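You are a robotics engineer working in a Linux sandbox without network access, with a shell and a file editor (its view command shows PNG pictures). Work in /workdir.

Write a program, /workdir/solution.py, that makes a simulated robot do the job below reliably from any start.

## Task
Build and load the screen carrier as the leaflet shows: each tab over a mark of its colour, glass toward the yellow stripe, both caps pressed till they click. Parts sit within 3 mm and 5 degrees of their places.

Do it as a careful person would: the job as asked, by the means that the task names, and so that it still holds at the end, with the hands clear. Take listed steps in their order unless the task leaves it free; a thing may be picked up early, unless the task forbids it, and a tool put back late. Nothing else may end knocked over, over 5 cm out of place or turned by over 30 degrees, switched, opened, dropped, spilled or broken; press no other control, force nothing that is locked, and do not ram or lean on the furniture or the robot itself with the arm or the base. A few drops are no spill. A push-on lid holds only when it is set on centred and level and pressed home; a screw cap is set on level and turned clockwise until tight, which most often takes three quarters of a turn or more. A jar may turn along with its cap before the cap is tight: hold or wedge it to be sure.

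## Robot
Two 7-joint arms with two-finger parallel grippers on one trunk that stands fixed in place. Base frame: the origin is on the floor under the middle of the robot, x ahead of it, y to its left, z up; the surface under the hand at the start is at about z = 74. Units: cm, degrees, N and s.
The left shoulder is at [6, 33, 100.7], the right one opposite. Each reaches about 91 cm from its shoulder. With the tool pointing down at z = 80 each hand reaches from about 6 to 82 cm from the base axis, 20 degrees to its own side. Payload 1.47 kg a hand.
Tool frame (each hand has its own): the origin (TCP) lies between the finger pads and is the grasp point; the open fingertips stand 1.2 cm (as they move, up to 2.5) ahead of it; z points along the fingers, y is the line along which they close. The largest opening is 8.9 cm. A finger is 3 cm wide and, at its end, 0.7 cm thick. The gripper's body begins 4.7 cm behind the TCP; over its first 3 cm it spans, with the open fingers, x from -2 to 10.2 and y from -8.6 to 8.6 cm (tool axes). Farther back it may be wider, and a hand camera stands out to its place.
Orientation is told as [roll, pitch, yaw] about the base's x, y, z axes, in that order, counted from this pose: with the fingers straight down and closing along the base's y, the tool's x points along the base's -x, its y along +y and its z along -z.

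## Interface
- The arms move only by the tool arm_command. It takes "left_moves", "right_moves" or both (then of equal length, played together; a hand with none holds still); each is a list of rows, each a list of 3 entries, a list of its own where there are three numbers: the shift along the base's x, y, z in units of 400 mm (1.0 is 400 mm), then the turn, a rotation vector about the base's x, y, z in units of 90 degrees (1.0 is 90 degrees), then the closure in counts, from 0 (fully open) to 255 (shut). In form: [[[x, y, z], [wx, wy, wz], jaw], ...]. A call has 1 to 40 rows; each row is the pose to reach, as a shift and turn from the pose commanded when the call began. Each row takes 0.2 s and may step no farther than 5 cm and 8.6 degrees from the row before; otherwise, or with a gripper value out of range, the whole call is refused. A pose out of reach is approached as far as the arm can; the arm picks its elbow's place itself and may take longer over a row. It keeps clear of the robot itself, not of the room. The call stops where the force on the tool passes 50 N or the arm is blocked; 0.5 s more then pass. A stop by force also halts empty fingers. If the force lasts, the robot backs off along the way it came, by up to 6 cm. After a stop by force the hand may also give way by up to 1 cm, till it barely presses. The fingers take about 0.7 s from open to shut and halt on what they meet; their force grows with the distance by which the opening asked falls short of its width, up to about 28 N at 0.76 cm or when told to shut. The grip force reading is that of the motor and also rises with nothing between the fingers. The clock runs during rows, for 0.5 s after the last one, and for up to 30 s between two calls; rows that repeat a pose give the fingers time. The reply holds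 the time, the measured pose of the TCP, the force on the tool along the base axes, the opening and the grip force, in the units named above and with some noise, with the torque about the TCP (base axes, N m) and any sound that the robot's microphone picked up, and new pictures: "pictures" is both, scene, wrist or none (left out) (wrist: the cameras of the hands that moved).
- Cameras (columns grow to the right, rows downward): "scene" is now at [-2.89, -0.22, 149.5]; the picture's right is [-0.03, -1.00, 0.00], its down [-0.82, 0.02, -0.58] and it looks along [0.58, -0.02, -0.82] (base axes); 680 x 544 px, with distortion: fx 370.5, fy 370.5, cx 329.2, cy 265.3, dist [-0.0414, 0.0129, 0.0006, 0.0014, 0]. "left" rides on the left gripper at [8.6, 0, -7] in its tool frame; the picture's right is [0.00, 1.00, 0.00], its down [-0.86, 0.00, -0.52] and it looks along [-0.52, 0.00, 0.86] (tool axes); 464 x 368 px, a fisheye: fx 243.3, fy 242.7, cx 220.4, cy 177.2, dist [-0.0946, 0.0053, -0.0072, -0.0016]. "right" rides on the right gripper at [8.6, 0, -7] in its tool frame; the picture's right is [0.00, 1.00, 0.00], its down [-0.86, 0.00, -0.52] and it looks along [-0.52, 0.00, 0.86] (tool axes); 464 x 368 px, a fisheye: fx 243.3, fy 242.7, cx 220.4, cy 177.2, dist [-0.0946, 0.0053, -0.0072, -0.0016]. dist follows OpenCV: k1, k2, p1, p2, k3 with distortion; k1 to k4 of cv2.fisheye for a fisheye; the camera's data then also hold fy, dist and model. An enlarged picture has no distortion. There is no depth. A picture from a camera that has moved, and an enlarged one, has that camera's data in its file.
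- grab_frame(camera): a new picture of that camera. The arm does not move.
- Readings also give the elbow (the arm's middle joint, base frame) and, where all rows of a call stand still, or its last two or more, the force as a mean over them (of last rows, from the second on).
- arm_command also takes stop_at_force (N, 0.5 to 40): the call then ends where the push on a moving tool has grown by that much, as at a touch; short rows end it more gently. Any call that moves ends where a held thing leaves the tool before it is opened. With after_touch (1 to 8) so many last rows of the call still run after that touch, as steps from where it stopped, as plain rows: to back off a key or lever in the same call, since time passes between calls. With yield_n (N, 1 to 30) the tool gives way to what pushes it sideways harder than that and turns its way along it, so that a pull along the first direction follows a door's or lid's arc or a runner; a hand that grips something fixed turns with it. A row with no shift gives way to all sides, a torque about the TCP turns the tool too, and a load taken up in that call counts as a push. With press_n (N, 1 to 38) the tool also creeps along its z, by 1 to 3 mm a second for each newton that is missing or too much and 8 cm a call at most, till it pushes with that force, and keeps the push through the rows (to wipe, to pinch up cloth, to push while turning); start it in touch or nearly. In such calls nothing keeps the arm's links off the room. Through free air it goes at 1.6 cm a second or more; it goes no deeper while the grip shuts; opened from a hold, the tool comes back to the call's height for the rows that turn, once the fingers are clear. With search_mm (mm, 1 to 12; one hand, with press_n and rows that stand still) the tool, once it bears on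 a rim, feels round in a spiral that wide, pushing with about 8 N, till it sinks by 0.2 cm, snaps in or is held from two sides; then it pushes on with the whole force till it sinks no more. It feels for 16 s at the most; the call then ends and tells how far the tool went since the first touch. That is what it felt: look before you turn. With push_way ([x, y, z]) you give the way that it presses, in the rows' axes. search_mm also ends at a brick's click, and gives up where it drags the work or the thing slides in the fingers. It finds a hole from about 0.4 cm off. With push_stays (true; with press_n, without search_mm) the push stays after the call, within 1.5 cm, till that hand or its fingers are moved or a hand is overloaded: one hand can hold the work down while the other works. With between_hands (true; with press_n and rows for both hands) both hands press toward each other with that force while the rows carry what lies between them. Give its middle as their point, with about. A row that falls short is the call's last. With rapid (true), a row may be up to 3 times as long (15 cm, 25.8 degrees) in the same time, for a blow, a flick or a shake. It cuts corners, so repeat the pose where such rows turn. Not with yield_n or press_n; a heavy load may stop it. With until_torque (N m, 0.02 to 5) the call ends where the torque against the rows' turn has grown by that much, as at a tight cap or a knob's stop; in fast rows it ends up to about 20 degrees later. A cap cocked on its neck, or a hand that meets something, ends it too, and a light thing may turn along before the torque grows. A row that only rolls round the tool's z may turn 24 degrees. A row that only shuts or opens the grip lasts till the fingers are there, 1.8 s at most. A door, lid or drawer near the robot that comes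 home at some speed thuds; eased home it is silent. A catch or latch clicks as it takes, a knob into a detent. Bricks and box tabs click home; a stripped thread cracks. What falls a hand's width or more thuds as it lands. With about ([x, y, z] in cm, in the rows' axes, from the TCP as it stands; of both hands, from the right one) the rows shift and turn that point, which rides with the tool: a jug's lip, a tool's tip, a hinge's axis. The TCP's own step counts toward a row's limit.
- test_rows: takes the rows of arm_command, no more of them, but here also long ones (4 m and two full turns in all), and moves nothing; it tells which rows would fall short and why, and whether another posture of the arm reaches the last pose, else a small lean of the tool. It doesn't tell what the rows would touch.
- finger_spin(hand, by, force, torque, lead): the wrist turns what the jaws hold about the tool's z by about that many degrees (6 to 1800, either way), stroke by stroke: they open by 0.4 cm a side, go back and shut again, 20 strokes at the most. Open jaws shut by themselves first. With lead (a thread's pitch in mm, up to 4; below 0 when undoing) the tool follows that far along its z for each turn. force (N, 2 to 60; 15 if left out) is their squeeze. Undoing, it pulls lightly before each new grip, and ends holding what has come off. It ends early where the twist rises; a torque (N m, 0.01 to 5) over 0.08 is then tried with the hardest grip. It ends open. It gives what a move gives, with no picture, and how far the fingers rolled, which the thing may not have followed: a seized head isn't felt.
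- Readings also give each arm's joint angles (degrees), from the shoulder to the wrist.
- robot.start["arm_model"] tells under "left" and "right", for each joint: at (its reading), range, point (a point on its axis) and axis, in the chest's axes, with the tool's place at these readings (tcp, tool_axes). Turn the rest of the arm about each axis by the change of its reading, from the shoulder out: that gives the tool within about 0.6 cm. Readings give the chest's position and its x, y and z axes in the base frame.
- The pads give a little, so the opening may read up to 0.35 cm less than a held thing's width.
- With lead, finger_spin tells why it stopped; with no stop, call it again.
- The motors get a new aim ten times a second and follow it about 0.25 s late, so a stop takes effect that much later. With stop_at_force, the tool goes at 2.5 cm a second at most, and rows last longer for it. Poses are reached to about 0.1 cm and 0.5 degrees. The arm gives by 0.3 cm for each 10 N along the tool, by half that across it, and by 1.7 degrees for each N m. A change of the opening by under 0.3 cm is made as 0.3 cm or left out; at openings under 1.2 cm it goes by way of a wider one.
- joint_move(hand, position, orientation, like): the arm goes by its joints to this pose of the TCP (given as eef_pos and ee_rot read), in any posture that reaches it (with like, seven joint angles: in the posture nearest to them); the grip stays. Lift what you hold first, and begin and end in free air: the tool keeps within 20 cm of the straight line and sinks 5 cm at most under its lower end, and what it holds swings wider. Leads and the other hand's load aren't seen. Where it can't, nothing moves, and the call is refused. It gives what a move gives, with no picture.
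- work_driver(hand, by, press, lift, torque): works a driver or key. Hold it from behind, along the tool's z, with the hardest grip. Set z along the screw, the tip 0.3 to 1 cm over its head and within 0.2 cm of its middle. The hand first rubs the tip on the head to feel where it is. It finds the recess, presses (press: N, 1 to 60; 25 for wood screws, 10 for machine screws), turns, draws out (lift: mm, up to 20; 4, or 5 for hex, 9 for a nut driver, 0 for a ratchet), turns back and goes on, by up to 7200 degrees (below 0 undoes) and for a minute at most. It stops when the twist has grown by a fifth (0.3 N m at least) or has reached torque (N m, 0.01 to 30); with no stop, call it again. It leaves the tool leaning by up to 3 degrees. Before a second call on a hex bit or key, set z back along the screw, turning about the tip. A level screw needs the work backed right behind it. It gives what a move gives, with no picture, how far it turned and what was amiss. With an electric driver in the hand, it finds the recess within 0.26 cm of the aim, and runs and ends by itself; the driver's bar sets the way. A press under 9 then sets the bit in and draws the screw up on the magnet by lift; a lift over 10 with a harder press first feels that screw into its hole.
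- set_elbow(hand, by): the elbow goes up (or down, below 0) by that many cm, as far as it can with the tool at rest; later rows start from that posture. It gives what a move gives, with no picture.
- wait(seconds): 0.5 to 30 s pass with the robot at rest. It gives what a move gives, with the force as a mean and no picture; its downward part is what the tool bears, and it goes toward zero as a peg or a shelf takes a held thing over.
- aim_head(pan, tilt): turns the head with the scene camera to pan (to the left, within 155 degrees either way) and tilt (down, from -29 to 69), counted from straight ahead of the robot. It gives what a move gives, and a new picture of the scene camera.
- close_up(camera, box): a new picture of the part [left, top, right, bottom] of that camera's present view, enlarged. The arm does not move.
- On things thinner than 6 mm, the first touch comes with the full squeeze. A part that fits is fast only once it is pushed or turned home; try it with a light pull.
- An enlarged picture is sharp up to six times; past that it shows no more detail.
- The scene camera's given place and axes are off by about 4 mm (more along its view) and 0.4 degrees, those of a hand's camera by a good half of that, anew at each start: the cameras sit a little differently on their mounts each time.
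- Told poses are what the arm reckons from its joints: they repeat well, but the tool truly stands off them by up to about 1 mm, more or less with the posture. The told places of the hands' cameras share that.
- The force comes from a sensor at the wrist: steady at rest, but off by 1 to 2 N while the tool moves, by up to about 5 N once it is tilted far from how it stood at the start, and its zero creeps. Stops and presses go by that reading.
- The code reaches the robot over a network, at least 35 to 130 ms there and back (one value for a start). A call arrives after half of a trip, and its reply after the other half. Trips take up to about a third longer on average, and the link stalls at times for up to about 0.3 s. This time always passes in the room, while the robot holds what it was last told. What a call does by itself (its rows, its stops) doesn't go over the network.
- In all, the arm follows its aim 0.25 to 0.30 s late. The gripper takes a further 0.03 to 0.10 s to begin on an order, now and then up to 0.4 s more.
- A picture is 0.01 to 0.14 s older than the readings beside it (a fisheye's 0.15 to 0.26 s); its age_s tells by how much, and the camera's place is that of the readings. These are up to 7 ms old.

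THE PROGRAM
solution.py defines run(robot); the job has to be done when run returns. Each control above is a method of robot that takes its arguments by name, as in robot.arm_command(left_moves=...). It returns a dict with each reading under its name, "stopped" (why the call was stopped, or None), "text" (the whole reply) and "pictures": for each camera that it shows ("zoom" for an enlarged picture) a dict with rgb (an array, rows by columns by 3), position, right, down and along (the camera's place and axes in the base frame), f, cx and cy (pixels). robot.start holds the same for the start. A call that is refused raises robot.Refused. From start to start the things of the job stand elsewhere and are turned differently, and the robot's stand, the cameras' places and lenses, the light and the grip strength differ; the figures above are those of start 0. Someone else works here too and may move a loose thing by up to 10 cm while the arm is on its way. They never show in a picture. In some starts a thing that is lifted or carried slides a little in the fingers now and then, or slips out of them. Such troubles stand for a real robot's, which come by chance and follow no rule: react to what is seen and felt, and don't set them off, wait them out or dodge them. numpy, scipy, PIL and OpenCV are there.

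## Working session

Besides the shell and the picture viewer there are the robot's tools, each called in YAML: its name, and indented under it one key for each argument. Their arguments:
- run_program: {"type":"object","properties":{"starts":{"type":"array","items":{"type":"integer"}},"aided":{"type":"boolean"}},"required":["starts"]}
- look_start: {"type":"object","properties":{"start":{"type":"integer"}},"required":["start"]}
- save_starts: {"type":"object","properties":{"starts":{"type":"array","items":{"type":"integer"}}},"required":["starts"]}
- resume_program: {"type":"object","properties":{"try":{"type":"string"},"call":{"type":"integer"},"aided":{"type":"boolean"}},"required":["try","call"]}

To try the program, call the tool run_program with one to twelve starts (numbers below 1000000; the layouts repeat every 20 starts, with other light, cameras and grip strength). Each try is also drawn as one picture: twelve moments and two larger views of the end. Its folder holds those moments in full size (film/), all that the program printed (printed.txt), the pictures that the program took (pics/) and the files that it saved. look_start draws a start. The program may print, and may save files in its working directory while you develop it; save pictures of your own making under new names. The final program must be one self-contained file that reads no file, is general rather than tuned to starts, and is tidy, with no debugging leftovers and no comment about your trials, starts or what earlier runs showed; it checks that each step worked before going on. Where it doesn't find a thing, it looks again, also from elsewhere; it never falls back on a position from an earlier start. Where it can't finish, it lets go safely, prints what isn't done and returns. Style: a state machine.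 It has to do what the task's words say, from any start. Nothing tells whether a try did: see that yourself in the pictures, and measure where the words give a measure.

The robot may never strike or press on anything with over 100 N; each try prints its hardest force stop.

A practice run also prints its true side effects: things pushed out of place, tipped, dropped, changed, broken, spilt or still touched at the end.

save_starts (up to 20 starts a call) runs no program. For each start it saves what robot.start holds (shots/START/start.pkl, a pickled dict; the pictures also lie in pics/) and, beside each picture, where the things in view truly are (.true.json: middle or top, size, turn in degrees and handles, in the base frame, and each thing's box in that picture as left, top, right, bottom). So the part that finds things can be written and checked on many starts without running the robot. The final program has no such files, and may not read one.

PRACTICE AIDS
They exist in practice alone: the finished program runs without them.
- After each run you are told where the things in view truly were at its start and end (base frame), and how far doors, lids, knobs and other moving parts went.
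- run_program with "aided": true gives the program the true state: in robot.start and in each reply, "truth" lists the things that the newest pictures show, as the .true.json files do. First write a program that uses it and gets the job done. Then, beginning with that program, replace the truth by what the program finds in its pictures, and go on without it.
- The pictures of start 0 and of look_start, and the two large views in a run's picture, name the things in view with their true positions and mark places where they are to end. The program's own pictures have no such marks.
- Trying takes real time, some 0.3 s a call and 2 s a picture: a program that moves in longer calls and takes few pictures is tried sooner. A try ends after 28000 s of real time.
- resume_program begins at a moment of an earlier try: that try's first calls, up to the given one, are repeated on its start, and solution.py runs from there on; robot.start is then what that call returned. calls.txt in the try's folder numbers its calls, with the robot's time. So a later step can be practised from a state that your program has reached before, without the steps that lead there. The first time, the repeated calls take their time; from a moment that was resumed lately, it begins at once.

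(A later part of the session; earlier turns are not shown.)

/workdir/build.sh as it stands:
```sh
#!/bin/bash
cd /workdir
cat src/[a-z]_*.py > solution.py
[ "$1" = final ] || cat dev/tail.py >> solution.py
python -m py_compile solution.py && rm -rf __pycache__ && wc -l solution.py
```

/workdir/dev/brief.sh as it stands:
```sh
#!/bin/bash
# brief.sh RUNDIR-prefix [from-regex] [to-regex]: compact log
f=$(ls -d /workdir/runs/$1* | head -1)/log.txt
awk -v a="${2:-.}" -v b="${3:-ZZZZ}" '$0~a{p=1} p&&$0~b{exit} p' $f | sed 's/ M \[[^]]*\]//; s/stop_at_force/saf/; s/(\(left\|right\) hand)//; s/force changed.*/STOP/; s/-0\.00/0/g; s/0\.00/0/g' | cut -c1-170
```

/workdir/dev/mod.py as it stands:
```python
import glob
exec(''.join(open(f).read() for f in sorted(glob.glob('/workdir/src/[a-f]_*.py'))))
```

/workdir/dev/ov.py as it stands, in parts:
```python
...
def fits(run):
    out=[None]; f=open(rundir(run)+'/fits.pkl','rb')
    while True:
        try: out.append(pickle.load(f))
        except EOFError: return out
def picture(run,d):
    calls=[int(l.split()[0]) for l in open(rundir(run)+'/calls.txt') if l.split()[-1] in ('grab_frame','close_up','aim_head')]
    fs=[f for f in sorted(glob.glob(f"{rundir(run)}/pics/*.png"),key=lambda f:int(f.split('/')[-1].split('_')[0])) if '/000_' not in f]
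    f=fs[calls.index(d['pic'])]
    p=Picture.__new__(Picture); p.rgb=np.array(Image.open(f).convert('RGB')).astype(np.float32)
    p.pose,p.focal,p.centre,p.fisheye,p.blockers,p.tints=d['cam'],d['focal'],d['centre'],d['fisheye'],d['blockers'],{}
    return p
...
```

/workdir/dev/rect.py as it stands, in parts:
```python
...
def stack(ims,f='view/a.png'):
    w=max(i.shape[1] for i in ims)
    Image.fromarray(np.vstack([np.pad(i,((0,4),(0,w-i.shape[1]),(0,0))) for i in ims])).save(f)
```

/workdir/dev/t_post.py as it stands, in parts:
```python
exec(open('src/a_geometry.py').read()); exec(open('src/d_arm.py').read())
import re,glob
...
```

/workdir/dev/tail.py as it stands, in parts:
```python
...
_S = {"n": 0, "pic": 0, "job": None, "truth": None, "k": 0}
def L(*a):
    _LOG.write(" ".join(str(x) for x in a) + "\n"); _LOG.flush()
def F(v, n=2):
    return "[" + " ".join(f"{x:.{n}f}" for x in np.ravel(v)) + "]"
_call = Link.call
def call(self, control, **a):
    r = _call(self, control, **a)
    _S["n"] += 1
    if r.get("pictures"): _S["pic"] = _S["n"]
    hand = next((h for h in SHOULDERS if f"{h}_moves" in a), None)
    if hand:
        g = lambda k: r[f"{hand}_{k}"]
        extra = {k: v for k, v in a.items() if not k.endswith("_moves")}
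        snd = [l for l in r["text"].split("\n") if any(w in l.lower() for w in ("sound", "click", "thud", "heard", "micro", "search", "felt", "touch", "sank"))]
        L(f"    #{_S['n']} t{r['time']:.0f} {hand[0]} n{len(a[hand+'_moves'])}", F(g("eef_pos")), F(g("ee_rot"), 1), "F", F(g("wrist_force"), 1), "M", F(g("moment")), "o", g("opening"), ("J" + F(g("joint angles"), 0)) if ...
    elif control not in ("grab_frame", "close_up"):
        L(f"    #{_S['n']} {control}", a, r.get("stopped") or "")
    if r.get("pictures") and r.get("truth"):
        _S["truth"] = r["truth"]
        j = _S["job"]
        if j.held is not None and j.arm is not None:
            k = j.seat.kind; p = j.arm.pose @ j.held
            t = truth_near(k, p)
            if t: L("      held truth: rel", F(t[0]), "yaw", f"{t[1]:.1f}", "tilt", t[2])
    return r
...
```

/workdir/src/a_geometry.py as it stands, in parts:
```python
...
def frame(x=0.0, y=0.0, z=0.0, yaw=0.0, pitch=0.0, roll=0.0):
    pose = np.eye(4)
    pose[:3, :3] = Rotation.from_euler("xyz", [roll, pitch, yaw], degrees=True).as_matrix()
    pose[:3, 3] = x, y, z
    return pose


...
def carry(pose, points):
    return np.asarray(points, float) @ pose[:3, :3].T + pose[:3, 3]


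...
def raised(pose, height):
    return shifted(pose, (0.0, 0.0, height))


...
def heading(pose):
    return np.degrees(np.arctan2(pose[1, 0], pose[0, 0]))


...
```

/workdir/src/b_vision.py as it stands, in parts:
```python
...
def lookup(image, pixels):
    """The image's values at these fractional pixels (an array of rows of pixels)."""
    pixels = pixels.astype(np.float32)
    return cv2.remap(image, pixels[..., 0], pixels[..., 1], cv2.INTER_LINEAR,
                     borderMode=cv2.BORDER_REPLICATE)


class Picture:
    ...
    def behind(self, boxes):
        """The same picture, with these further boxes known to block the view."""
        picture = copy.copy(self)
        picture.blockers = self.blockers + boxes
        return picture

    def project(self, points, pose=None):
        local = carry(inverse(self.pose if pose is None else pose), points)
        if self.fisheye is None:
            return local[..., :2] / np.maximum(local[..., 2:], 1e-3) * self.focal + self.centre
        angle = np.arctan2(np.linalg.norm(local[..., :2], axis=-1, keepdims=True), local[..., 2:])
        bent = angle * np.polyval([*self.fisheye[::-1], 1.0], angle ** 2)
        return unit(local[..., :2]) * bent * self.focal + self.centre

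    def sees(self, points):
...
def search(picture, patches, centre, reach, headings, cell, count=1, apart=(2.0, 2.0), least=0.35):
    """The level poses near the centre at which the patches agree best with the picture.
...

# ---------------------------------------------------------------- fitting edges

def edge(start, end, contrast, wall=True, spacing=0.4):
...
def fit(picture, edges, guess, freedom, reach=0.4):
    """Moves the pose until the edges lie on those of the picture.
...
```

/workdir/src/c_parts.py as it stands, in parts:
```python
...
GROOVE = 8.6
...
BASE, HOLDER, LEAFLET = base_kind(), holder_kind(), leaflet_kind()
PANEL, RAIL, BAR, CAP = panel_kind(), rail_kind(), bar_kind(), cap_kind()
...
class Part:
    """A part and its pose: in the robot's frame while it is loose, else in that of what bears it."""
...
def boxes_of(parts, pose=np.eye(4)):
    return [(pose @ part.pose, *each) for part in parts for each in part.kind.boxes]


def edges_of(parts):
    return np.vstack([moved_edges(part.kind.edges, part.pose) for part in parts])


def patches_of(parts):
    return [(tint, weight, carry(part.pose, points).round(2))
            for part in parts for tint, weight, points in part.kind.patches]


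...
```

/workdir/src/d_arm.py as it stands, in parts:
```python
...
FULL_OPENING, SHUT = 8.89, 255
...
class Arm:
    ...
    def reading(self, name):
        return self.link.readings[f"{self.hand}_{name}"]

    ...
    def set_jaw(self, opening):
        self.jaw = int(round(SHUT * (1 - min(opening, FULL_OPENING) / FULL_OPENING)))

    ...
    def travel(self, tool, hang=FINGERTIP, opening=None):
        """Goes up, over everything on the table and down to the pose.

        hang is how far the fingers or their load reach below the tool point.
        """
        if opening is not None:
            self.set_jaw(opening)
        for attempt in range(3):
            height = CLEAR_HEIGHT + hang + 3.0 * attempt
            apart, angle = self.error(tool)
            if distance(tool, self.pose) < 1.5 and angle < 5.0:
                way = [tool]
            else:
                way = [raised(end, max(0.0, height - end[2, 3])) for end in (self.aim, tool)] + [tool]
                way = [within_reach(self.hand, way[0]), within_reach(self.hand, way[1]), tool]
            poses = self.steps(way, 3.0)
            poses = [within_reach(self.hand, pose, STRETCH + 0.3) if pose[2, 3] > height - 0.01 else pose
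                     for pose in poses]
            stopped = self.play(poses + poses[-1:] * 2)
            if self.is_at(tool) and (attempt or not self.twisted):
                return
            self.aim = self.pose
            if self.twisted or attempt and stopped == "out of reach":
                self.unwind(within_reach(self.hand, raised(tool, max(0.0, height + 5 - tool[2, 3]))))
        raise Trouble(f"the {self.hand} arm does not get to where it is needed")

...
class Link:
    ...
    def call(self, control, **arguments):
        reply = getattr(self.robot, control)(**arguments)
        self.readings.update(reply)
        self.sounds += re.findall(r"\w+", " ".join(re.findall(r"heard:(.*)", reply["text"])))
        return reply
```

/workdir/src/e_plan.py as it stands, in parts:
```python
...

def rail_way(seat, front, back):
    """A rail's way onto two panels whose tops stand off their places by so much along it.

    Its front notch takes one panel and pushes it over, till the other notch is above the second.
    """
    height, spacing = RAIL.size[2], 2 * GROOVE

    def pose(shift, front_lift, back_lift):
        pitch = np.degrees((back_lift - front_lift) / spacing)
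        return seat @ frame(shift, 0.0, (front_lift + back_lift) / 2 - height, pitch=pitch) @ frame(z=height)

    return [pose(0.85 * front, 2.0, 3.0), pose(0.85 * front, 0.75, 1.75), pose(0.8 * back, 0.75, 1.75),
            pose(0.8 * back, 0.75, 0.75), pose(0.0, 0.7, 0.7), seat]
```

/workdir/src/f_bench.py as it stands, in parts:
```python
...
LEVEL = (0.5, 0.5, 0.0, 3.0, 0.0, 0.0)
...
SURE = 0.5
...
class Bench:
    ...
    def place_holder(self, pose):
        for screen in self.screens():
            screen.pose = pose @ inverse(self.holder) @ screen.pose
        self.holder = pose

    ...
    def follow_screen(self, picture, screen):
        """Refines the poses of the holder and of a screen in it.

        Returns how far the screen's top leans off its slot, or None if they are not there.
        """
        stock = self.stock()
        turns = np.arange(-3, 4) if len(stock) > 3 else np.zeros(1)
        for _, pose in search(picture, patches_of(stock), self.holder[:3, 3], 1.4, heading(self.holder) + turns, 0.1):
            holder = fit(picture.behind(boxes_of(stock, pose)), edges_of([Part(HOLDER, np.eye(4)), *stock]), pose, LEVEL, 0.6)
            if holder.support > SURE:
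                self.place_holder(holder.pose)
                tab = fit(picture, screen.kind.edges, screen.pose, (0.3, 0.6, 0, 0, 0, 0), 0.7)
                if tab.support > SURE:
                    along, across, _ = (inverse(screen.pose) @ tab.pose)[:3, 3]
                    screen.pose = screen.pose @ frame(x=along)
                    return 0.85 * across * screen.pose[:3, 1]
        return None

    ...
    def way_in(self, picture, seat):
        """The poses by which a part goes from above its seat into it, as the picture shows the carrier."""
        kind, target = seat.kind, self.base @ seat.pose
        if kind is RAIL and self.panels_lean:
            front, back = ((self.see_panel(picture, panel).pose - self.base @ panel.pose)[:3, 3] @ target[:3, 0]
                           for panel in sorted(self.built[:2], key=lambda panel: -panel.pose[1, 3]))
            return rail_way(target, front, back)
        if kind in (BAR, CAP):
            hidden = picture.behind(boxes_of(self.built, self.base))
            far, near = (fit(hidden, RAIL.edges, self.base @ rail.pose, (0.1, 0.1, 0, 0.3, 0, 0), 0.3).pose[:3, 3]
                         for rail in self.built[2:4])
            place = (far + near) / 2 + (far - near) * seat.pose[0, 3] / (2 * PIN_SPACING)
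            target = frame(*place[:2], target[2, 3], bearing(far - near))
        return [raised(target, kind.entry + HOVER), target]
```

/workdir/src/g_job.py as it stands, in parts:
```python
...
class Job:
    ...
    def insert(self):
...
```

View /workdir/view/a.png

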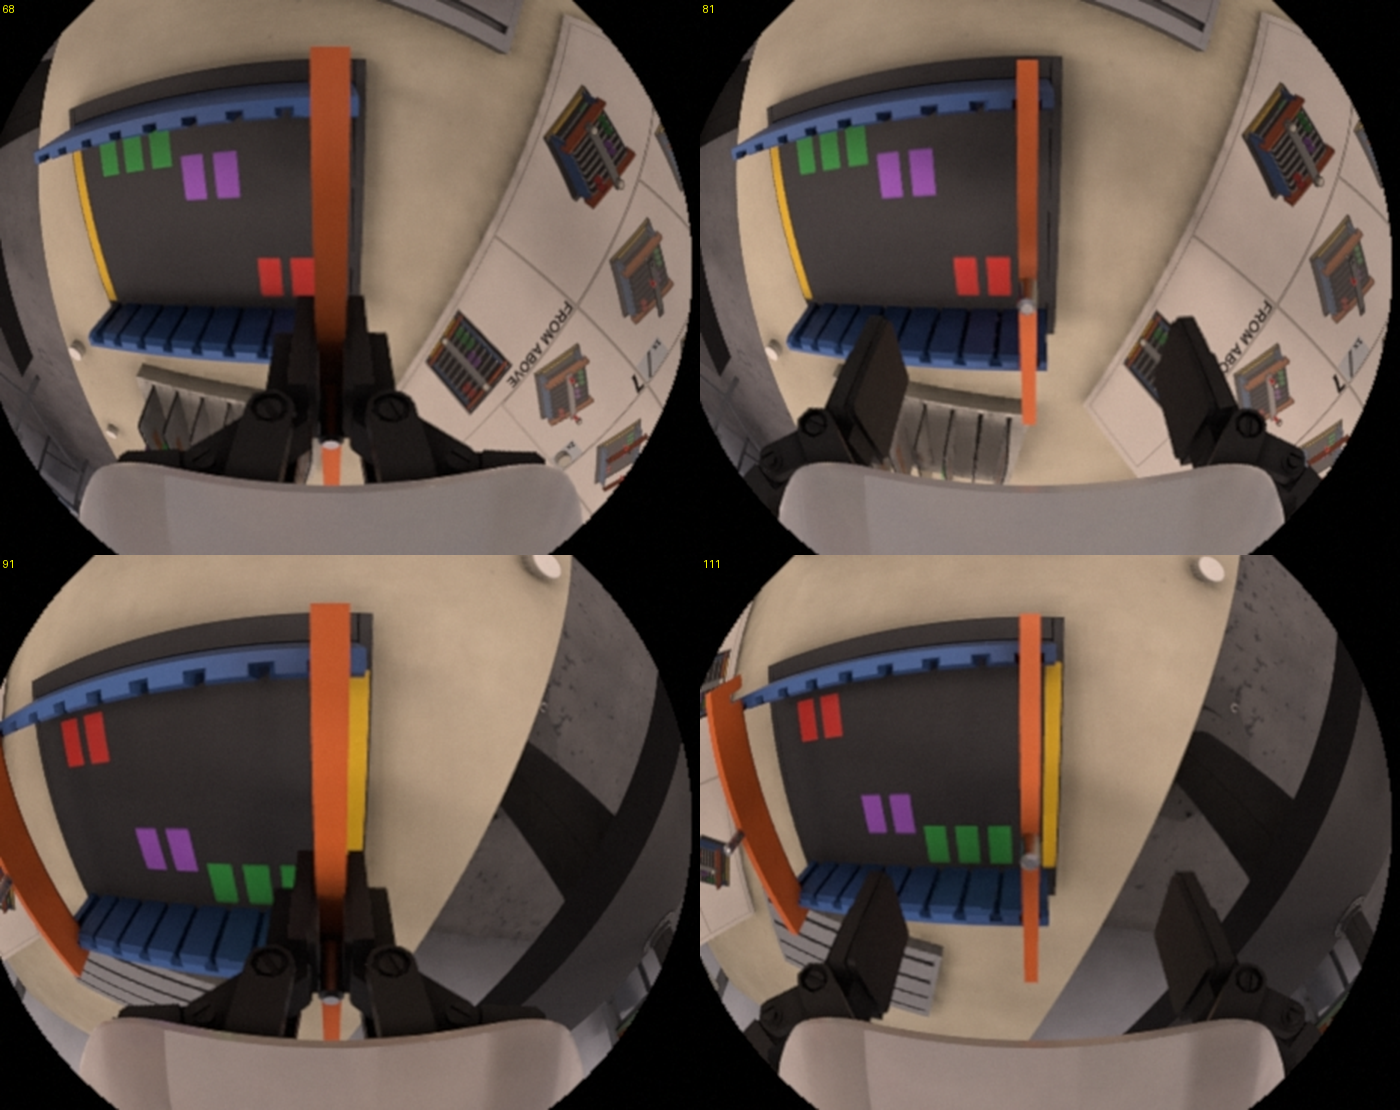

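```bash
cd /workdir && for r in runs/01[5-8]_*; do echo -n "$r: "; awk '/^align cross rail step 2/{p=1} /^insert/{p=0} p&&/panel sup/{printf "%s | ", $0}' $r/log.txt | sed 's/  *panel sup//g; s/ of [0-9]*//g' | cut -c1-230; echo; done; grep -h -A8 "^check side panel" runs/01[6-8]_*/log.txt | grep "panel sup [0-9]" | grep -v fit | head -30
```

```text
runs/015_start1:       fit26 pic70 side 0.15 moved [0.09 0.06 0.00 0.01 0.00 0.00] at [58.29 -0.04 81.13 -177.62] truth [-0.20 0.27 0.07] -0.4 tilt 6 |       fit27 pic70 side 0.17 moved [0.09 -0.21 0.00 0.00 0.00 0.00] at [58.29 -0.07 81.13 -177.6

runs/015_start10: 
runs/015_start14: 
runs/015_start2:       fit26 pic69 side 0.00 moved [0.00 0.00 0.00 -0.00 0.00 0.00] at [58.18 -4.21 81.13 1.01] truth [0.02 0.11 0.07] -0.0 tilt 4 |       fit27 pic69 side 0.91 moved [0.03 0.06 0.00 -0.05 0.00 0.00] at [58.21 -3.85 81.13 0.97] tru

runs/016_start10:       fit50 pic100 side 0.22 moved [-0.01 0.05 0.00 0.01 0.00 0.00] at [58.44 9.46 81.13 -172.41] truth [-0.01 0.36 0.07] 0.4 tilt 6 |       fit51 pic100 side 0.22 moved [-0.01 -0.24 0.00 0.02 0.00 0.00] at [58.44 9.45 81.13 -172.

runs/016_start14:       fit95 pic207 side 0.00 moved [-0.00 -0.00 0.00 0.00 0.00 0.00] at [61.17 5.58 81.13 -174.89] truth [0.01 17.35 0.07] -0.1 tilt 6 |       fit96 pic207 side 0.00 moved [0.00 0.00 0.00 0.00 0.00 0.00] at [61.19 5.28 81.13 -174.

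runs/016_start2:       fit44 pic70 side 0.17 moved [0.04 -0.02 0.00 0.01 0.00 0.00] at [58.21 -4.21 81.13 1.00] truth [-0.00 0.21 0.07] -0.0 tilt 6 |       fit45 pic70 side 0.98 moved [0.04 0.20 0.00 0.02 0.00 0.00] at [58.20 -3.69 81.13 1.01] tru

runs/016_start3:       fit44 pic71 side 0.83 moved [0.10 0.15 0.00 0.19 0.00 0.00] at [58.30 -1.83 81.13 -179.59] truth [-0.00 -0.13 0.07] -0.4 tilt 1 |       fit45 pic71 side 0.83 moved [0.10 -0.15 0.00 0.20 0.00 0.00] at [58.30 -1.83 81.13 -179.

runs/016_start4:       fit44 pic67 side 0.13 moved [0.05 -0.00 0.00 0.00 0.00 0.00] at [54.20 2.73 81.13 -164.97] truth [-0.04 0.25 0.07] -0.0 tilt 6 |       fit45 pic67 side 0.81 moved [0.02 0.24 0.00 0.03 0.00 0.00] at [54.37 2.21 81.13 -164.94]

runs/016_start7:       fit46 pic77 side 0.79 moved [-0.00 0.33 0.00 -0.01 0.00 0.00] at [52.50 9.46 81.13 -91.74] truth [-0.04 -0.10 0.07] -0.3 tilt 6 |       fit47 pic77 side 0.79 moved [0.00 0.03 0.00 -0.03 0.00 0.00] at [52.50 9.46 81.13 -91.76

runs/017_start3: 
runs/018_start10:  0.95 off [0.02 0.60] truth [-0.10 -0.25 0.07] tilt 6 | 0.98 off [0.03 0.47] truth [0.12 -0.24 0.07] tilt 6 | 

runs/018_start12:  0.95 off [-0.02 0.55] truth [-0.02 -0.29 0.07] tilt 6 | 0.95 off [-0.00 0.35] truth [0.02 -0.13 0.07] tilt 5 | 

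runs/018_start16:  0.88 off [-0.05 0.50] truth [-0.09 -0.27 0.07] tilt 6 | 0.95 off [0.01 0.45] truth [0.03 -0.10 0.07] tilt 6 | 

runs/018_start3:  0.93 off [-0.05 0.05] truth [0.05 -0.13 0.07] tilt 0 | 0.95 off [0.00 0.43] truth [-0.21 -0.06 0.07] tilt 6 | 

runs/018_start4:  1.00 off [-0.00 0.55] truth [-0.12 -0.31 0.07] tilt 6 | 0.98 off [-0.04 0.41] truth [0.20 -0.01 0.07] tilt 6 | 0.88 off [-0.01 0.46] truth [-0.15 -0.32 0.07] tilt 5 | 0.90 off [0.00 0.41] truth [0.18 -0.01 0.07] tilt 6 | 

runs/018_start7:  0.95 off [-0.02 0.01] truth [-0.13 0.03 0.07] tilt 2 | 0.86 off [-0.08 0.54] truth [0.12 -0.20 0.07] tilt 6 | 

      panel sup 0.92 of 120 off [0.03 0.59] truth [-0.13 -0.29 0.07] tilt 6
      panel sup 0.88 of 120 off [0.06 0.59] truth [0.01 -0.29 0.07] tilt 6
      panel sup 0.90 of 120 off [0.01 0.61] truth [-0.01 -0.36 0.07] tilt 6
      panel sup 0.93 of 120 off [0.01 0.48] truth [-0.01 -0.24 0.07] tilt 5
      panel sup 0.94 of 63 off [-0.01 0.55] truth [-0.06 -0.24 0.07] tilt 6
      panel sup 0.90 of 68 off [0.02 0.61] truth [0.02 -0.35 0.07] tilt 6
      panel sup 0.99 of 120 off [-0.04 0.01] truth [-0.01 -0.11 0.07] tilt 0
      panel sup 0.94 of 68 off [-0.00 0.57] truth [-0.12 -0.27 0.07] tilt 6
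      panel sup 0.96 of 120 off [0.02 0.60] truth [-0.10 -0.34 0.07] tilt 6
      panel sup 0.88 of 120 off [0.01 0.64] truth [0.13 -0.28 0.07] tilt 6
      panel sup 0.97 of 120 off [-0.02 0.16] truth [-0.08 -0.07 0.07] tilt 2
      panel sup 0.90 of 120 off [-0.02 0.60] truth [0.09 -0.30 0.07] tilt 6awk: fatal: cannot open file `runs/017_start3/log.txt' for reading: No such file or directory
```

```bash
cd /workdir && dev/brief.sh 018_start10 "choose red screen step 4" | grep -v "^grasp\|^release\|^insert" | cut -c1-175 | head -70; cat dev/ov.py
```

```text
choose red screen step 4
    #129 t255 l n24 [35.99 56.97 102.05] [0.2 0.4 -139.7] F [0.1 -0.3 0.3] o 8.89 J[42 -49 -58 124 -40 88 38]    
      plan right 0.4 [-0.4 0.0 1.0 180.0 10.0 0.0] [-0.4 0.0 1.0 180.0 10.0 0.0]
find_screen red screen step 4
    #130 t261 r n23 [67.40 -26.59 89.20] [-0.4 10.1 -82.2] F [0.2 0.1 0.1] o 1.47 J[-8 34 14 83 3 64 -95]    
      search pic131 group 0.3s 0.61[67.1 -23.3 -81.1]
      fit31 pic131 group sup 0.53 of 145 moved [-0.05 0.26 0 -1.24 0 0] at [67.39 -23.19 74.00 -82.36] 
      fit32 pic131 red screen sup 0.92 of 24 moved [-0.03 -0.11 0 0 0 0] at [73.25 -22.43 82.00 97.64] truth [0.15 0.14 -0.05] 0.4 tilt 0
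    #132 t262 r n2 [67.40 -26.59 89.21] [-0.4 10.1 -82.2] F [0.2 0.3 0.1] o 1.47     
    #133 t264 r n8 [73.27 -22.86 85.70] [-0.5 10.1 -82.3] F [0.1 0.3 0.1] o 1.47     
    #134 t265 r n1 [73.35 -22.87 85.69] [0.0 10.0 -82.2] F [0.2 0.5 0.2] o 1.47     
    #135 t267 r n6 [73.28 -22.81 83.00] [0.0 10.0 -82.2] F [0.3 0.1 0.2] o 1.47   {'saf': 6.0}  
    #136 t268 r n2 [73.18 -22.94 83.00] [0.2 9.9 -82.1] F [-0.1 0.3 0.3] o 0.29     
    #137 t269 r n3 [73.22 -22.86 85.00] [0.2 10.0 -82.1] F [0.3 0.5 -0.3] o 0.29     
align red screen step 4
    #138 t273 r n17 [66.12 2.08 90.30] [0.3 10.0 -83.2] F [-0.1 0.3 -0.2] o 0.29 J[19 49 16 58 -3 70 -67]    
      held truth: rel [0.02 -0.02 0.05] yaw 0.3 tilt 0
      load moved [0 0 0 0 0 0] truth [0.02 -0.02 0.05] 0.3 tilt 0
      fit33 pic139 group sup 0.95 of 396 moved [0 -0.03 0 0.58 0 0] at [58.90 1.69 74.00 7.38] 
    #140 t274 r n2 [66.13 2.09 90.30] [0.3 10.0 -82.7] F [0.1 0.4 -0.3] o 0.29     
    #141 t278 r n14 [66.15 2.14 83.99] [0.4 10.0 -82.7] F [-0.1 0.5 3.6] o 0.29 J[18 52 16 64 -3 61 -68]  {'saf': 10.0}  
      short -0.01
    #142 t279 r n2 [65.95 2.14 83.98] [0.5 10.0 -82.7] F [0.2 0.6 0.5] o 0.99     
    #143 t280 r n3 [65.88 2.13 86.72] [0.5 10.0 -82.7] F [0.3 0.4 0.6] o 0.99     
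check red screen step 4
    #144 t282 r n7 [60.41 -1.66 89.17] [0.4 10.0 -82.7] F [-0.4 0.5 0.1] o 0.99     
    #145 t283 r n2 [60.41 -1.66 89.17] [0.4 10.0 -82.7] F [0.1 0.4 0.5] o 8.89     
      fit34 pic146 group sup 0.99 of 371 moved [0.01 0.01 0 -0.02 0 0] at [58.91 1.70 74.00 7.35] 
      fit35 pic146 red screen sup 1.00 of 11 moved [0.12 0.01 0 -0.07 0.08 0] at [66.03 2.74 83.00 97.28] truth [-0.04 -0.07 -0.05] -0.3 tilt 0
choose red screen step 5
      plan right 0.1 [0.3 0.0 0.8 180.0 0.0 0.0] [0.3 0.0 0.8 180.0 0.0 0.0]
find_screen red screen step 5
    #147 t287 r n13 [58.93 -27.07 89.23] [0.1 0.2 -82.4] F [0.3 0.5 0.2] o 1.43 J[-4 16 11 109 -4 55 -89]    
      search pic148 group 0.3s 0.78[67.0 -23.1 -80.4]
      fit36 pic148 group sup 0.41 of 153 moved [0.22 0.15 0 1.66 0 0] at [67.18 -23.28 74.00 -78.70] 
    #149 t293 r n22 [36.00 -57.04 102.03] [0.1 0.0 140.0] F [-0.1 0.6 -0.1] o 1.43 J[-30 -18 -8 126 -3 72 4]    
    #150 aim_head {'pan': 0.0, 'tilt': 48.0} 
      search pic153 group 1.0s 0.78[66.8 -23.1 -82.0]
!! AGAIN the red screen is not where it was seen
choose red screen step 5
      plan right 0.1 [0.3 0.0 0.8 180.0 0.0 0.0] [0.3 0.0 0.8 180.0 0.0 0.0]
find_screen red screen step 5
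    #154 t300 r n22 [58.38 -27.04 89.24] [0.4 -0.1 -81.9] F [0.0 0.5 0.1] o 1.43 J[-2 15 9 111 -3 54 -90]    
      search pic155 group 0.3s 0.68[67.1 -23.2 -79.0]
      fit37 pic155 group sup 0.44 of 162 moved [0.15 0.04 0 0.31 0 0] at [67.16 -23.34 74.00 -78.69] 
    #156 t305 r n22 [36.03 -56.98 102.02] [0.0 0.0 140.3] F [0.1 0.3 0.0] o 1.43 J[-28 -18 -10 126 -3 72 4]    
    #157 aim_head {'pan': 0.0, 'tilt': 48.0} 
      search pic160 group 1.2s 0.79[66.8 -23.1 -82.0]
!! AGAIN the red screen is not where it was seen
choose red screen step 5
      plan right 0.1 [0.3 0.0 0.8 180.0 0.0 0.0] [0.3 0.0 0.8 180.0 0.0 0.0]
find_screen red screen step 5
    #161 t313 r n22 [58.33 -27.01 89.18] [0.2 -0.2 -82.0] F [0.1 0.6 0.1] o 1.43 J[-0 15 7 111 -3 54 -90]    
      search pic162 group 0.3s 0.72[67.1 -23.2 -79.0]
      fit38 pic162 group sup 0.46 of 165 moved [0.16 0.06 0 0.49 0 0] at [67.19 -23.34 74.00 -78.51] 
    #163 t318 r n22 [35.95 -57.03 102.04] [0.2 -0.1 140.1] F [0.3 0.5 0.2] o 1.43 J[-26 -18 -11 126 -4 72 5]    
    #164 aim_head {'pan': 0.0, 'tilt': 48.0} 
      search pic167 group 1.2s 0.79[66.8 -23.1 -82.0]
!! AGAIN the red screen is not where it was seen
choose red screen step 5
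      plan right 0.1 [0.3 0.0 0.8 180.0 0.0 0.0] [0.3 0.0 0.8 180.0 0.0 0.0]
find_screen red screen step 5
    #168 t326 r n22 [58.36 -27.04 89.24] [0.1 -0.1 -82.1] F [-0.1 0.2 0.2] o 1.43 J[1 15 6 111 -2 54 -90]    
      search pic169 group 0.3s 0.74[67.1 -23.2 -79.0]
      fit39 pic169 group sup 0.44 of 159 moved [0.17 0.04 0 0.25 0 0] at [67.17 -23.36 74.00 -78.75] 
    #170 t331 r n22 [35.99 -57.00 101.98] [0.0 0.0 140.1] F [0.3 0.6 0.2] o 1.43 J[-25 -18 -12 127 -4 72 5]    
    #171 aim_head {'pan': 0.0, 'tilt': 48.0} 
      search pic174 group 1.1s 0.79[66.8 -23.1 -82.0]
!! AGAIN the red screen is not where it was seen
choose red screen step 5
# overlay of logged fits: ov.py RUN k,k,k [scale] [cols]
import sys,glob,pickle; sys.path.insert(0,'/workdir/dev')
from mod import *
from PIL import Image
def rundir(r): return sorted(glob.glob(f'/workdir/runs/{r}*'))[0]
def fits(run):
    out=[None]; f=open(rundir(run)+'/fits.pkl','rb')
    while True:
        try: out.append(pickle.load(f))
        except EOFError: return out
def picture(run,d):
    calls=[int(l.split()[0]) for l in open(rundir(run)+'/calls.txt') if l.split()[-1] in ('grab_frame','close_up','aim_head')]
    fs=[f for f in sorted(glob.glob(f"{rundir(run)}/pics/*.png"),key=lambda f:int(f.split('/')[-1].split('_')[0])) if '/000_' not in f]
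    f=fs[calls.index(d['pic'])]
    p=Picture.__new__(Picture); p.rgb=np.array(Image.open(f).convert('RGB')).astype(np.float32)
    p.pose,p.focal,p.centre,p.fisheye,p.blockers,p.tints=d['cam'],d['focal'],d['centre'],d['fisheye'],d['blockers'],{}
    return p
def overlay(p,edges,pose,s=2,crop=True,label=''):
    im=cv2.resize(p.rgb.astype(np.uint8),None,fx=s,fy=s,interpolation=cv2.INTER_CUBIC)
    m=match_edges(p,edges,pose,0.04); pl=moved_edges(edges,pose)
    clean=(pl[:,12]==0)|(np.sum((pl[:,:3]-p.pose[:3,3])*pl[:,6:9],1)>0)
    P=pl[clean&p.sees(pl[:,:3]),:3]
    px=lambda uv:tuple(np.round((uv+.5)*s-.5).astype(int))
    for uv in p.project(P): cv2.circle(im,px(uv),1,(255,0,0),-1)
    if len(m.points):
        for uv,e in zip(p.project(carry(pose,m.points)),m.misses(pose)): cv2.circle(im,px(uv),1,(0,255,0) if abs(e)<1 else (255,255,0),-1)
    cv2.putText(im,label,(4,16),0,.6,(255,0,255),2)
    return im
def grid(ims,cols,f='/workdir/view/a.png'):
    h=max(i.shape[0] for i in ims); w=max(i.shape[1] for i in ims)
    ims=[np.pad(i,((0,h-i.shape[0]),(0,w-i.shape[1]),(0,0))) for i in ims]; ims+=[ims[0]*0]*(-len(ims)%cols)
    Image.fromarray(np.vstack([np.hstack(ims[k:k+cols]) for k in range(0,len(ims),cols)])).save(f)
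if __name__=='__main__':
    run=sys.argv[1]; Fs=fits(run); s=float(sys.argv[3]) if len(sys.argv)>3 else 2
    grid([overlay(picture(run,Fs[int(k)]),Fs[int(k)]['edges'],Fs[int(k)]['pose'],s,label=k) for k in sys.argv[2].split(',')],int(sys.argv[4]) if len(sys.argv)>4 else 2)
```

```bash
cd /workdir && python dev/ov.py 018_start10 31,36 1.6 2; grep -n "screen holder" runs/018_start10/log.txt | head -3 | cut -c1-200
```

```text
37:      search pic26 screen holder 1.6s 0.20[71.0 -22.8 -82.0] 0.15[65.0 2.4 6.0] 0.12[96.8 -51.0 94.0] 0.12[33.5 35.7 -90.0]
```

View /workdir/view/a.png

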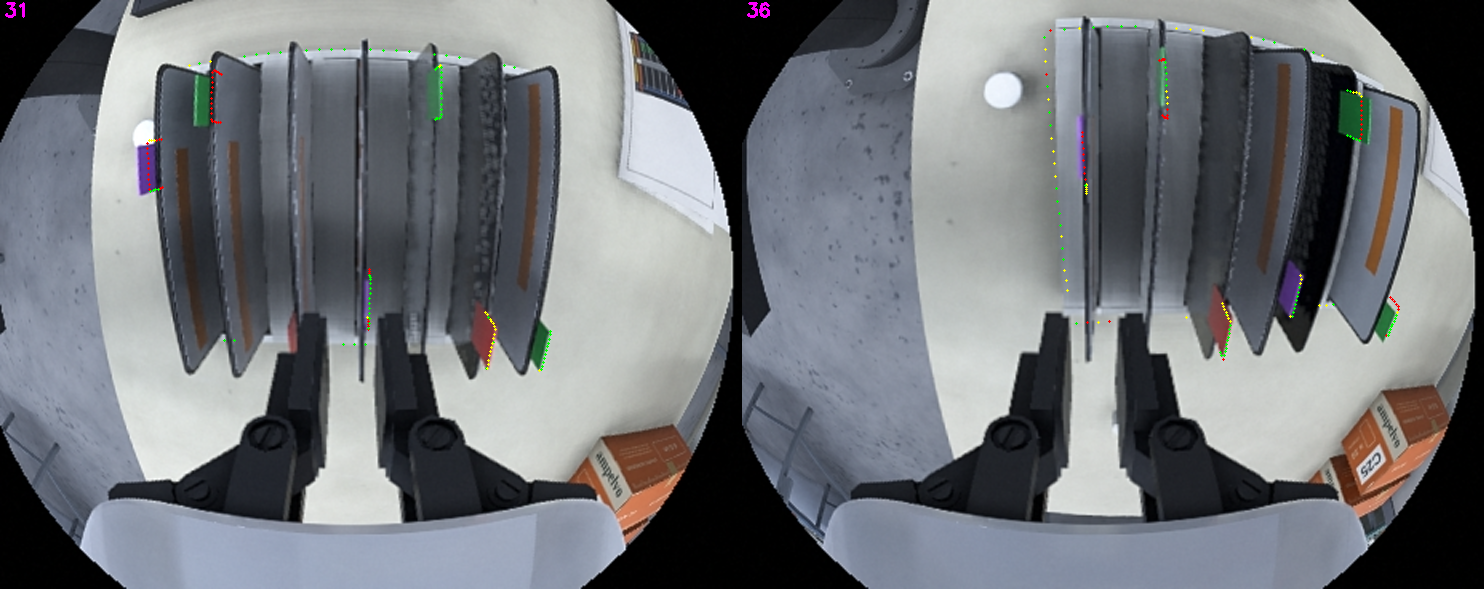

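```bash
cd /workdir && python - <<'E'
import re
p='src/b_vision.py'; s=open(p).read()
s=s.replace('''# ---------------------------------------------------------------- fitting edges
''','''def along_lines(picture, pose, length, width, turns):
    """The level pose, turned so that its x lies along the long lines that the picture shows round it."""
    grid = np.stack(np.meshgrid(np.arange(-length / 2, length / 2, 0.4),
                                np.arange(-width / 2, width / 2, 0.05), [0.0]), -1)[:, :, 0]

    def sharpness(turn):
        points = carry(pose @ frame(yaw=turn), grid)
        steps = np.diff(lookup(picture.rgb, picture.project(points)).sum(-1), axis=0)
        return np.sum(np.mean(steps * picture.sees(points)[1:], axis=1) ** 2)

    return pose @ frame(yaw=max(turns, key=sharpness))


# ---------------------------------------------------------------- fitting edges
''')
open(p,'w').write(s)
E
cat > dev/t_lines.py <<'E'
import sys,re,glob; sys.path.insert(0,'/workdir/dev')
from ov import *
errs=[]
for r in sorted(glob.glob('/workdir/runs/01[68]_*')):
    run=r.split('/')[-1]; Fs=fits(run); lines=open(r+'/log.txt').read().split('\n'); out=[]
    for i,l in enumerate(lines):
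        if l.startswith('find_screen'):
            g=[x for x in lines[i:i+6] if ' group sup' in x]; t=[x for x in lines[i:i+7] if 'screen sup' in x]
            if not g: continue
            d=Fs[int(re.search(r'fit(\d+)',g[0]).group(1))]; p=picture(run,d); p.blockers=p.blockers[:7]
            y=heading(along_lines(p,raised(d['guess'],5.0),16,21,np.arange(-4,4.1,0.25)))
            if t:
                m=re.search(r'at \[\S+ \S+ \S+ (\S+)\] truth \[.*\] (\S+) tilt',t[0]); ty=float(m.group(1))+float(m.group(2))
                e=(y-ty+90)%180-90; errs.append((e,-float(m.group(2)))); out.append(f'{e:.1f}/{-float(m.group(2)):.1f}')
            else: out.append(f'({y:.1f})')
    print(run,' '.join(out))
print(np.mean(errs,0),np.std(errs,0))
E
python dev/t_lines.py
```

```text
016_start10 -1.0/-0.8 -0.1/0.2 -0.0/0.2 -0.0/0.2 -0.0/0.2 -0.0/0.2
016_start14 -0.5/-0.4 -0.4/-0.1
016_start2 -0.4/-0.2 -0.2/-0.1 -0.4/-0.3 -0.3/-0.3 -0.3/-0.0 -0.3/-0.2 -0.2/-0.1
016_start3 0.2/0.2 0.2/0.4 0.2/0.3 0.3/0.3 0.3/0.7 0.4/0.4 0.2/0.4
016_start4 -0.2/0.1 -0.2/0.0 -0.2/0.2 -0.1/-0.1 -0.0/0.3 0.0/-0.0 -0.0/0.0
016_start7 -0.5/-0.5 -0.2/-0.0 -0.0/0.6 0.1/0.1 0.1/0.1 0.1/0.3 0.3/0.2 0.2/0.2
018_start10 0.0/-0.1 -0.2/-0.4 (-81.9) (-82.0) (-82.0) (-82.0) (-81.5)
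018_start12 -0.5/-0.6 -0.1/-0.0 -0.0/-0.4 -0.4/-0.3 -0.3/-0.4
018_start16 0.0/0.1 0.1/-0.3 -0.3/-0.1 -0.1/0.0 -0.0/0.1 -0.1/0.0 -0.0/-0.1
018_start3 0.3/0.4 0.4/0.4 0.1/0.3 0.3/0.3 0.3/0.6 0.3/0.3 0.4/0.3
018_start4 0.0/0.1 0.1/-0.3 -0.1/0.0 0.0/-0.0 0.0/0.2 -0.1/0.0 -0.0/0.1
018_start7 -0.5/-0.5 -0.3/-0.2 -0.2/-0.1 -0.1/0.0 -0.2/-0.2 -0.2/-0.0 -0.0/-0.1 -0.4/-0.1
[-0.06666144  0.02328767] [0.258148   0.28693971]
```

```bash
cd /workdir && cp -r src backup/src_ctx4 && python - <<'E'
def sub(p,a,b):
    s=open(p).read(); assert s.count(a)==1,(p,a,s.count(a)); open(p,'w').write(s.replace(a,b))
sub('src/f_bench.py','''        turns = np.arange(-3, 4) if len(stock) > 3 else np.zeros(1)
        for _, pose in search(picture, patches_of(stock), self.holder[:3, 3], 1.4, heading(self.holder) + turns, 0.1):
            holder = fit(picture.behind(boxes_of(stock, pose)), edges_of([Part(HOLDER, np.eye(4)), *stock]), pose, LEVEL, 0.6)
            if holder.support > SURE:
                self.place_holder(holder.pose)
''','''        yaw = heading(along_lines(picture, raised(self.holder, 5.0), 16.0, 21.0, np.arange(-5, 5.1, 0.25)))
        for _, pose in search(picture, patches_of(stock), self.holder[:3, 3], 1.4, [yaw], 0.1):
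            holder = fit(picture.behind(boxes_of(stock, pose)), edges_of([Part(HOLDER, np.eye(4)), *stock]),
                         pose, (0.5, 0.5, 0, 0, 0, 0), 0.6)
            if holder.support > SURE / 2:
                self.place_holder(holder.pose)
''')
s=open('src/e_plan.py').read()
i=s.index('def rail_way')
s=s[:i]+'''def slanted(seat, kind, spacing, steps):
    """Poses over a seat, each by a shift along the part and the lifts of two points at its foot."""
    height = kind.size[2]
    return [seat @ frame(shift, 0.0, (front + back) / 2 - height, pitch=np.degrees((back - front) / spacing))
            @ frame(z=height) for shift, front, back in steps]


def panel_way(seat):
    """A panel's front end goes into the groove first, and along it to its end."""
    return slanted(seat, PANEL, PANEL.size[0],
                   [(-0.4, 1.8, 2.6), (-0.4, 0.55, 1.45), (0.2, 0.55, 1.45), (0.2, 0.55, 0.55), (0, 0.4, 0.4), (0, 0, 0)])


def rail_way(seat, front, back):
    """A rail's way onto two panels whose tops stand off their places by so much along it.

    Its front notch takes one panel and pushes it over, till the other notch is above the second.
    """
    return slanted(seat, RAIL, 2 * GROOVE,
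                   [(front, 2.0, 3.0), (front, 0.75, 1.75), (back, 0.75, 1.75), (back, 0.75, 0.75), (0, 0.7, 0.7), (0, 0, 0)])
'''
open('src/e_plan.py','w').write(s)
sub('src/f_bench.py','''            return rail_way(target, front, back)
''','''            return rail_way(target, *np.clip((0.85 * front, 1.15 * back), -0.52, 0.52))
        if kind is PANEL:
            return panel_way(target)
''')
sub('src/d_arm.py','''        if opening is not None:
            self.set_jaw(opening)
        for attempt in range(3):''','''        if opening is not None:
            self.set_jaw(opening)
        if abs(self.reading("joint angles")[2]) > 30.0 and self.jaw != SHUT:
            self.link.call("set_elbow", hand=self.hand, by=20.0)
        for attempt in range(3):''')
sub('dev/tail.py','''        L(f"    #{_S['n']} {control}", a, r.get("stopped") or "")''','''        L(f"    #{_S['n']} {control}", a, r.get("stopped") or "", *([f"t{r['time']:.0f}", F(r[a['hand']+'_eef_pos']), "J" + F(r[a['hand']+'_joint angles'], 0)] if "hand" in a else []))''')
sub('dev/tail.py','''    r = _call(self, control, **a)
''','''    try: r = _call(self, control, **a)
    except self.robot.Refused as e:
        L("    REFUSED", control, str(e)[:300]); raise
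''')
E
./build.sh
```

```text
1625 solution.py
```

run_program:
  starts: [7,10,4]
  aided: true

```text
start 7: the program ran to its end; ended at 545 s after 306 calls; force stops 0; side effects: none; picture: runs/019_start7/film.png
truly, at the start (base frame, cm): carrier base middle [60.4, 9.3, 74.8], turned -2.0 degrees; ribbed side panel middle [62.9, 37.5, 77.8], turned -81.0 degrees; notched cross rail middle [64.1, 30.4, 77.3], turned 9.0 degrees; ribbed side panel middle [63.6, 33.8, 77.8], turned -81.0 degrees; notched cross rail middle [64.8, 26.6, 77.3], turned 9.0 degrees; keeper bar middle [73.9, 52.0, 74.5], turned 61.0 degrees; green-tabbed screen middle [72.6, -14.6, 78.9], turned -91.0 degrees; green-tabbed screen middle [63.9, -14.4, 78.9], turned -91.0 degrees; green-tabbed screen middle [78.4, -14.7, 78.9], turned 89.0 degrees; purple-tabbed screen middle [61.0, -14.4, 79.0], turned -91.0 degrees; purple-tabbed screen middle [69.7, -14.6, 79.0], turned 89.0 degrees; red-tabbed screen middle [66.8, -14.5, 79.1], turned -91.0 degrees; red-tabbed screen middle [75.5, -14.7, 79.1], turned -91.0 degrees; locking cap middle [80.3, -28.7, 74.8], turned -55.0 degrees; slotted panel holder middle [63.8, 32.2, 74.7], turned -81.0 degrees; slotted screen holder middle [69.7, -14.6, 75.1], turned -91.0 degrees
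truly, at the end (base frame, cm): carrier base middle [60.5, 9.2, 74.8], turned -2.0 degrees; ribbed side panel middle [68.8, 9.0, 77.9], turned 178.0 degrees; notched cross rail middle [60.2, -0.2, 82.6], turned -2.0 degrees; ribbed side panel middle [52.1, 9.5, 77.9], turned -2.0 degrees; notched cross rail middle [60.7, 18.6, 82.6], turned -2.0 degrees; keeper bar middle [60.5, 9.2, 83.7], turned -2.0 degrees; green-tabbed screen middle [60.4, 4.4, 79.9], turned -2.0 degrees; green-tabbed screen middle [60.5, 6.8, 79.9], turned -2.0 degrees; green-tabbed screen middle [60.3, 2.0, 79.9], turned -2.0 degrees; purple-tabbed screen middle [60.6, 11.6, 80.0], turned -2.0 degrees; purple-tabbed screen middle [60.5, 9.3, 80.0], turned -2.0 degrees; red-tabbed screen middle [60.8, 16.4, 80.1], turned -2.0 degrees; red-tabbed screen middle [60.7, 14.0, 80.1], turned -2.0 degrees; locking cap middle [60.2, -0.2, 85.1], turned 173.0 degrees; locking cap middle [60.7, 18.6, 85.1], turned 3.0 degrees
again: 11 the fingers miss the keeper bar
again: 11 the keeper bar is not where it was seen
The carrier is built and loaded.

start 10: the program ran to its end; ended at 562 s after 312 calls; force stops 0; side effects: none; picture: runs/019_start10/film.png
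truly, at the start (base frame, cm): carrier base middle [68.7, 2.7, 74.8], turned -83.0 degrees; ribbed side panel middle [70.4, 29.5, 77.8], turned -91.0 degrees; notched cross rail middle [70.2, 22.2, 77.3], turned -1.0 degrees; ribbed side panel middle [70.3, 25.7, 77.8], turned -91.0 degrees; notched cross rail middle [70.2, 18.4, 77.3], turned -1.0 degrees; keeper bar middle [64.6, 41.9, 74.5], turned 95.0 degrees; green-tabbed screen middle [73.8, -22.2, 78.9], turned -82.0 degrees; green-tabbed screen middle [65.2, -23.4, 78.9], turned -82.0 degrees; green-tabbed screen middle [79.6, -21.4, 78.9], turned 98.0 degrees; purple-tabbed screen middle [62.3, -23.8, 79.0], turned -82.0 degrees; purple-tabbed screen middle [70.9, -22.6, 79.0], turned 98.0 degrees; red-tabbed screen middle [68.1, -23.0, 79.1], turned -82.0 degrees; red-tabbed screen middle [76.7, -21.8, 79.1], turned -82.0 degrees; locking cap middle [53.1, -20.0, 74.8], turned -131.0 degrees; locking cap middle [64.2, -45.6, 74.8], turned 26.0 degrees; slotted panel holder middle [70.3, 24.1, 74.7], turned -91.0 degrees
truly, at the end (base frame, cm): carrier base middle [59.0, 1.8, 74.8], turned -82.0 degrees; ribbed side panel middle [57.9, 10.0, 77.9], turned -82.0 degrees; notched cross rail middle [68.3, 3.0, 82.6], turned 98.0 degrees; ribbed side panel middle [60.1, -6.5, 77.9], turned 98.0 degrees; notched cross rail middle [49.7, 0.5, 82.6], turned 98.0 degrees; keeper bar middle [59.1, 1.7, 83.7], turned -82.0 degrees; green-tabbed screen middle [54.3, 1.2, 79.9], turned -82.0 degrees; green-tabbed screen middle [56.7, 1.5, 79.9], turned -82.0 degrees; green-tabbed screen middle [51.9, 0.8, 79.9], turned -83.0 degrees; purple-tabbed screen middle [61.4, 2.1, 80.0], turned -82.0 degrees; purple-tabbed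 screen middle [59.0, 1.8, 80.0], turned -82.0 degrees; red-tabbed screen middle [63.7, 2.4, 80.1], turned -82.0 degrees; red-tabbed screen middle [66.1, 2.8, 80.1], turned -82.0 degrees; locking cap middle [49.7, 0.5, 85.1], turned 116.0 degrees; locking cap middle [68.3, 3.0, 85.1], turned 140.0 degrees
again: 2 the cross rail does not go in
The carrier is built and loaded.

start 4: the program ran to its end; ended at 517 s after 279 calls; force stops 0; side effects: none; picture: runs/019_start4/film.png
truly, at the start (base frame, cm): carrier base middle [56.5, -5.2, 74.8], turned -75.0 degrees; ribbed side panel middle [62.9, 25.6, 77.8], turned -93.0 degrees; notched cross rail middle [62.6, 18.3, 77.3], turned -3.0 degrees; ribbed side panel middle [62.7, 21.8, 77.8], turned -93.0 degrees; notched cross rail middle [62.4, 14.5, 77.3], turned -3.0 degrees; keeper bar middle [60.9, 41.3, 74.5], turned -97.0 degrees; green-tabbed screen middle [64.0, -32.8, 78.9], turned -85.0 degrees; green-tabbed screen middle [55.4, -33.6, 78.9], turned -85.0 degrees; green-tabbed screen middle [69.8, -32.3, 78.9], turned 95.0 degrees; purple-tabbed screen middle [52.5, -33.8, 79.0], turned -85.0 degrees; purple-tabbed screen middle [61.2, -33.1, 79.0], turned 95.0 degrees; red-tabbed screen middle [58.3, -33.3, 79.1], turned -85.0 degrees; red-tabbed screen middle [66.9, -32.5, 79.1], turned -85.0 degrees; locking cap middle [40.6, -45.7, 74.8], turned 116.0 degrees; locking cap middle [39.8, -26.5, 74.8], turned 18.0 degrees; slotted panel holder middle [62.7, 20.2, 74.7], turned -93.0 degrees
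truly, at the end (base frame, cm): carrier base middle [56.4, -5.2, 74.8], turned -75.0 degrees; ribbed side panel middle [54.2, 2.8, 77.9], turned -75.0 degrees; notched cross rail middle [47.3, -7.8, 82.6], turned -75.0 degrees; ribbed side panel middle [58.6, -13.3, 77.9], turned 105.0 degrees; notched cross rail middle [65.5, -2.8, 82.6], turned 105.0 degrees; keeper bar middle [56.4, -5.4, 83.7], turned 106.0 degrees; green-tabbed screen middle [51.8, -6.6, 79.9], turned -75.0 degrees; green-tabbed screen middle [54.1, -6.0, 79.9], turned -75.0 degrees; green-tabbed screen middle [49.5, -7.2, 79.9], turned -75.0 degrees; purple-tabbed screen middle [58.7, -4.7, 80.0], turned -75.0 degrees; purple-tabbed screen middle [56.4, -5.4, 80.0], turned -75.0 degrees; red-tabbed screen middle [61.1, -4.1, 80.1], turned -75.0 degrees; red-tabbed screen middle [63.4, -3.5, 80.1], turned -75.0 degrees; locking cap middle [65.5, -2.8, 85.1], turned 162.0 degrees; locking cap middle [47.3, -7.8, 85.1], turned 34.0 degrees; slotted screen holder middle [61.2, -33.1, 75.1], turned -85.0 degrees
The carrier is built and loaded.
```

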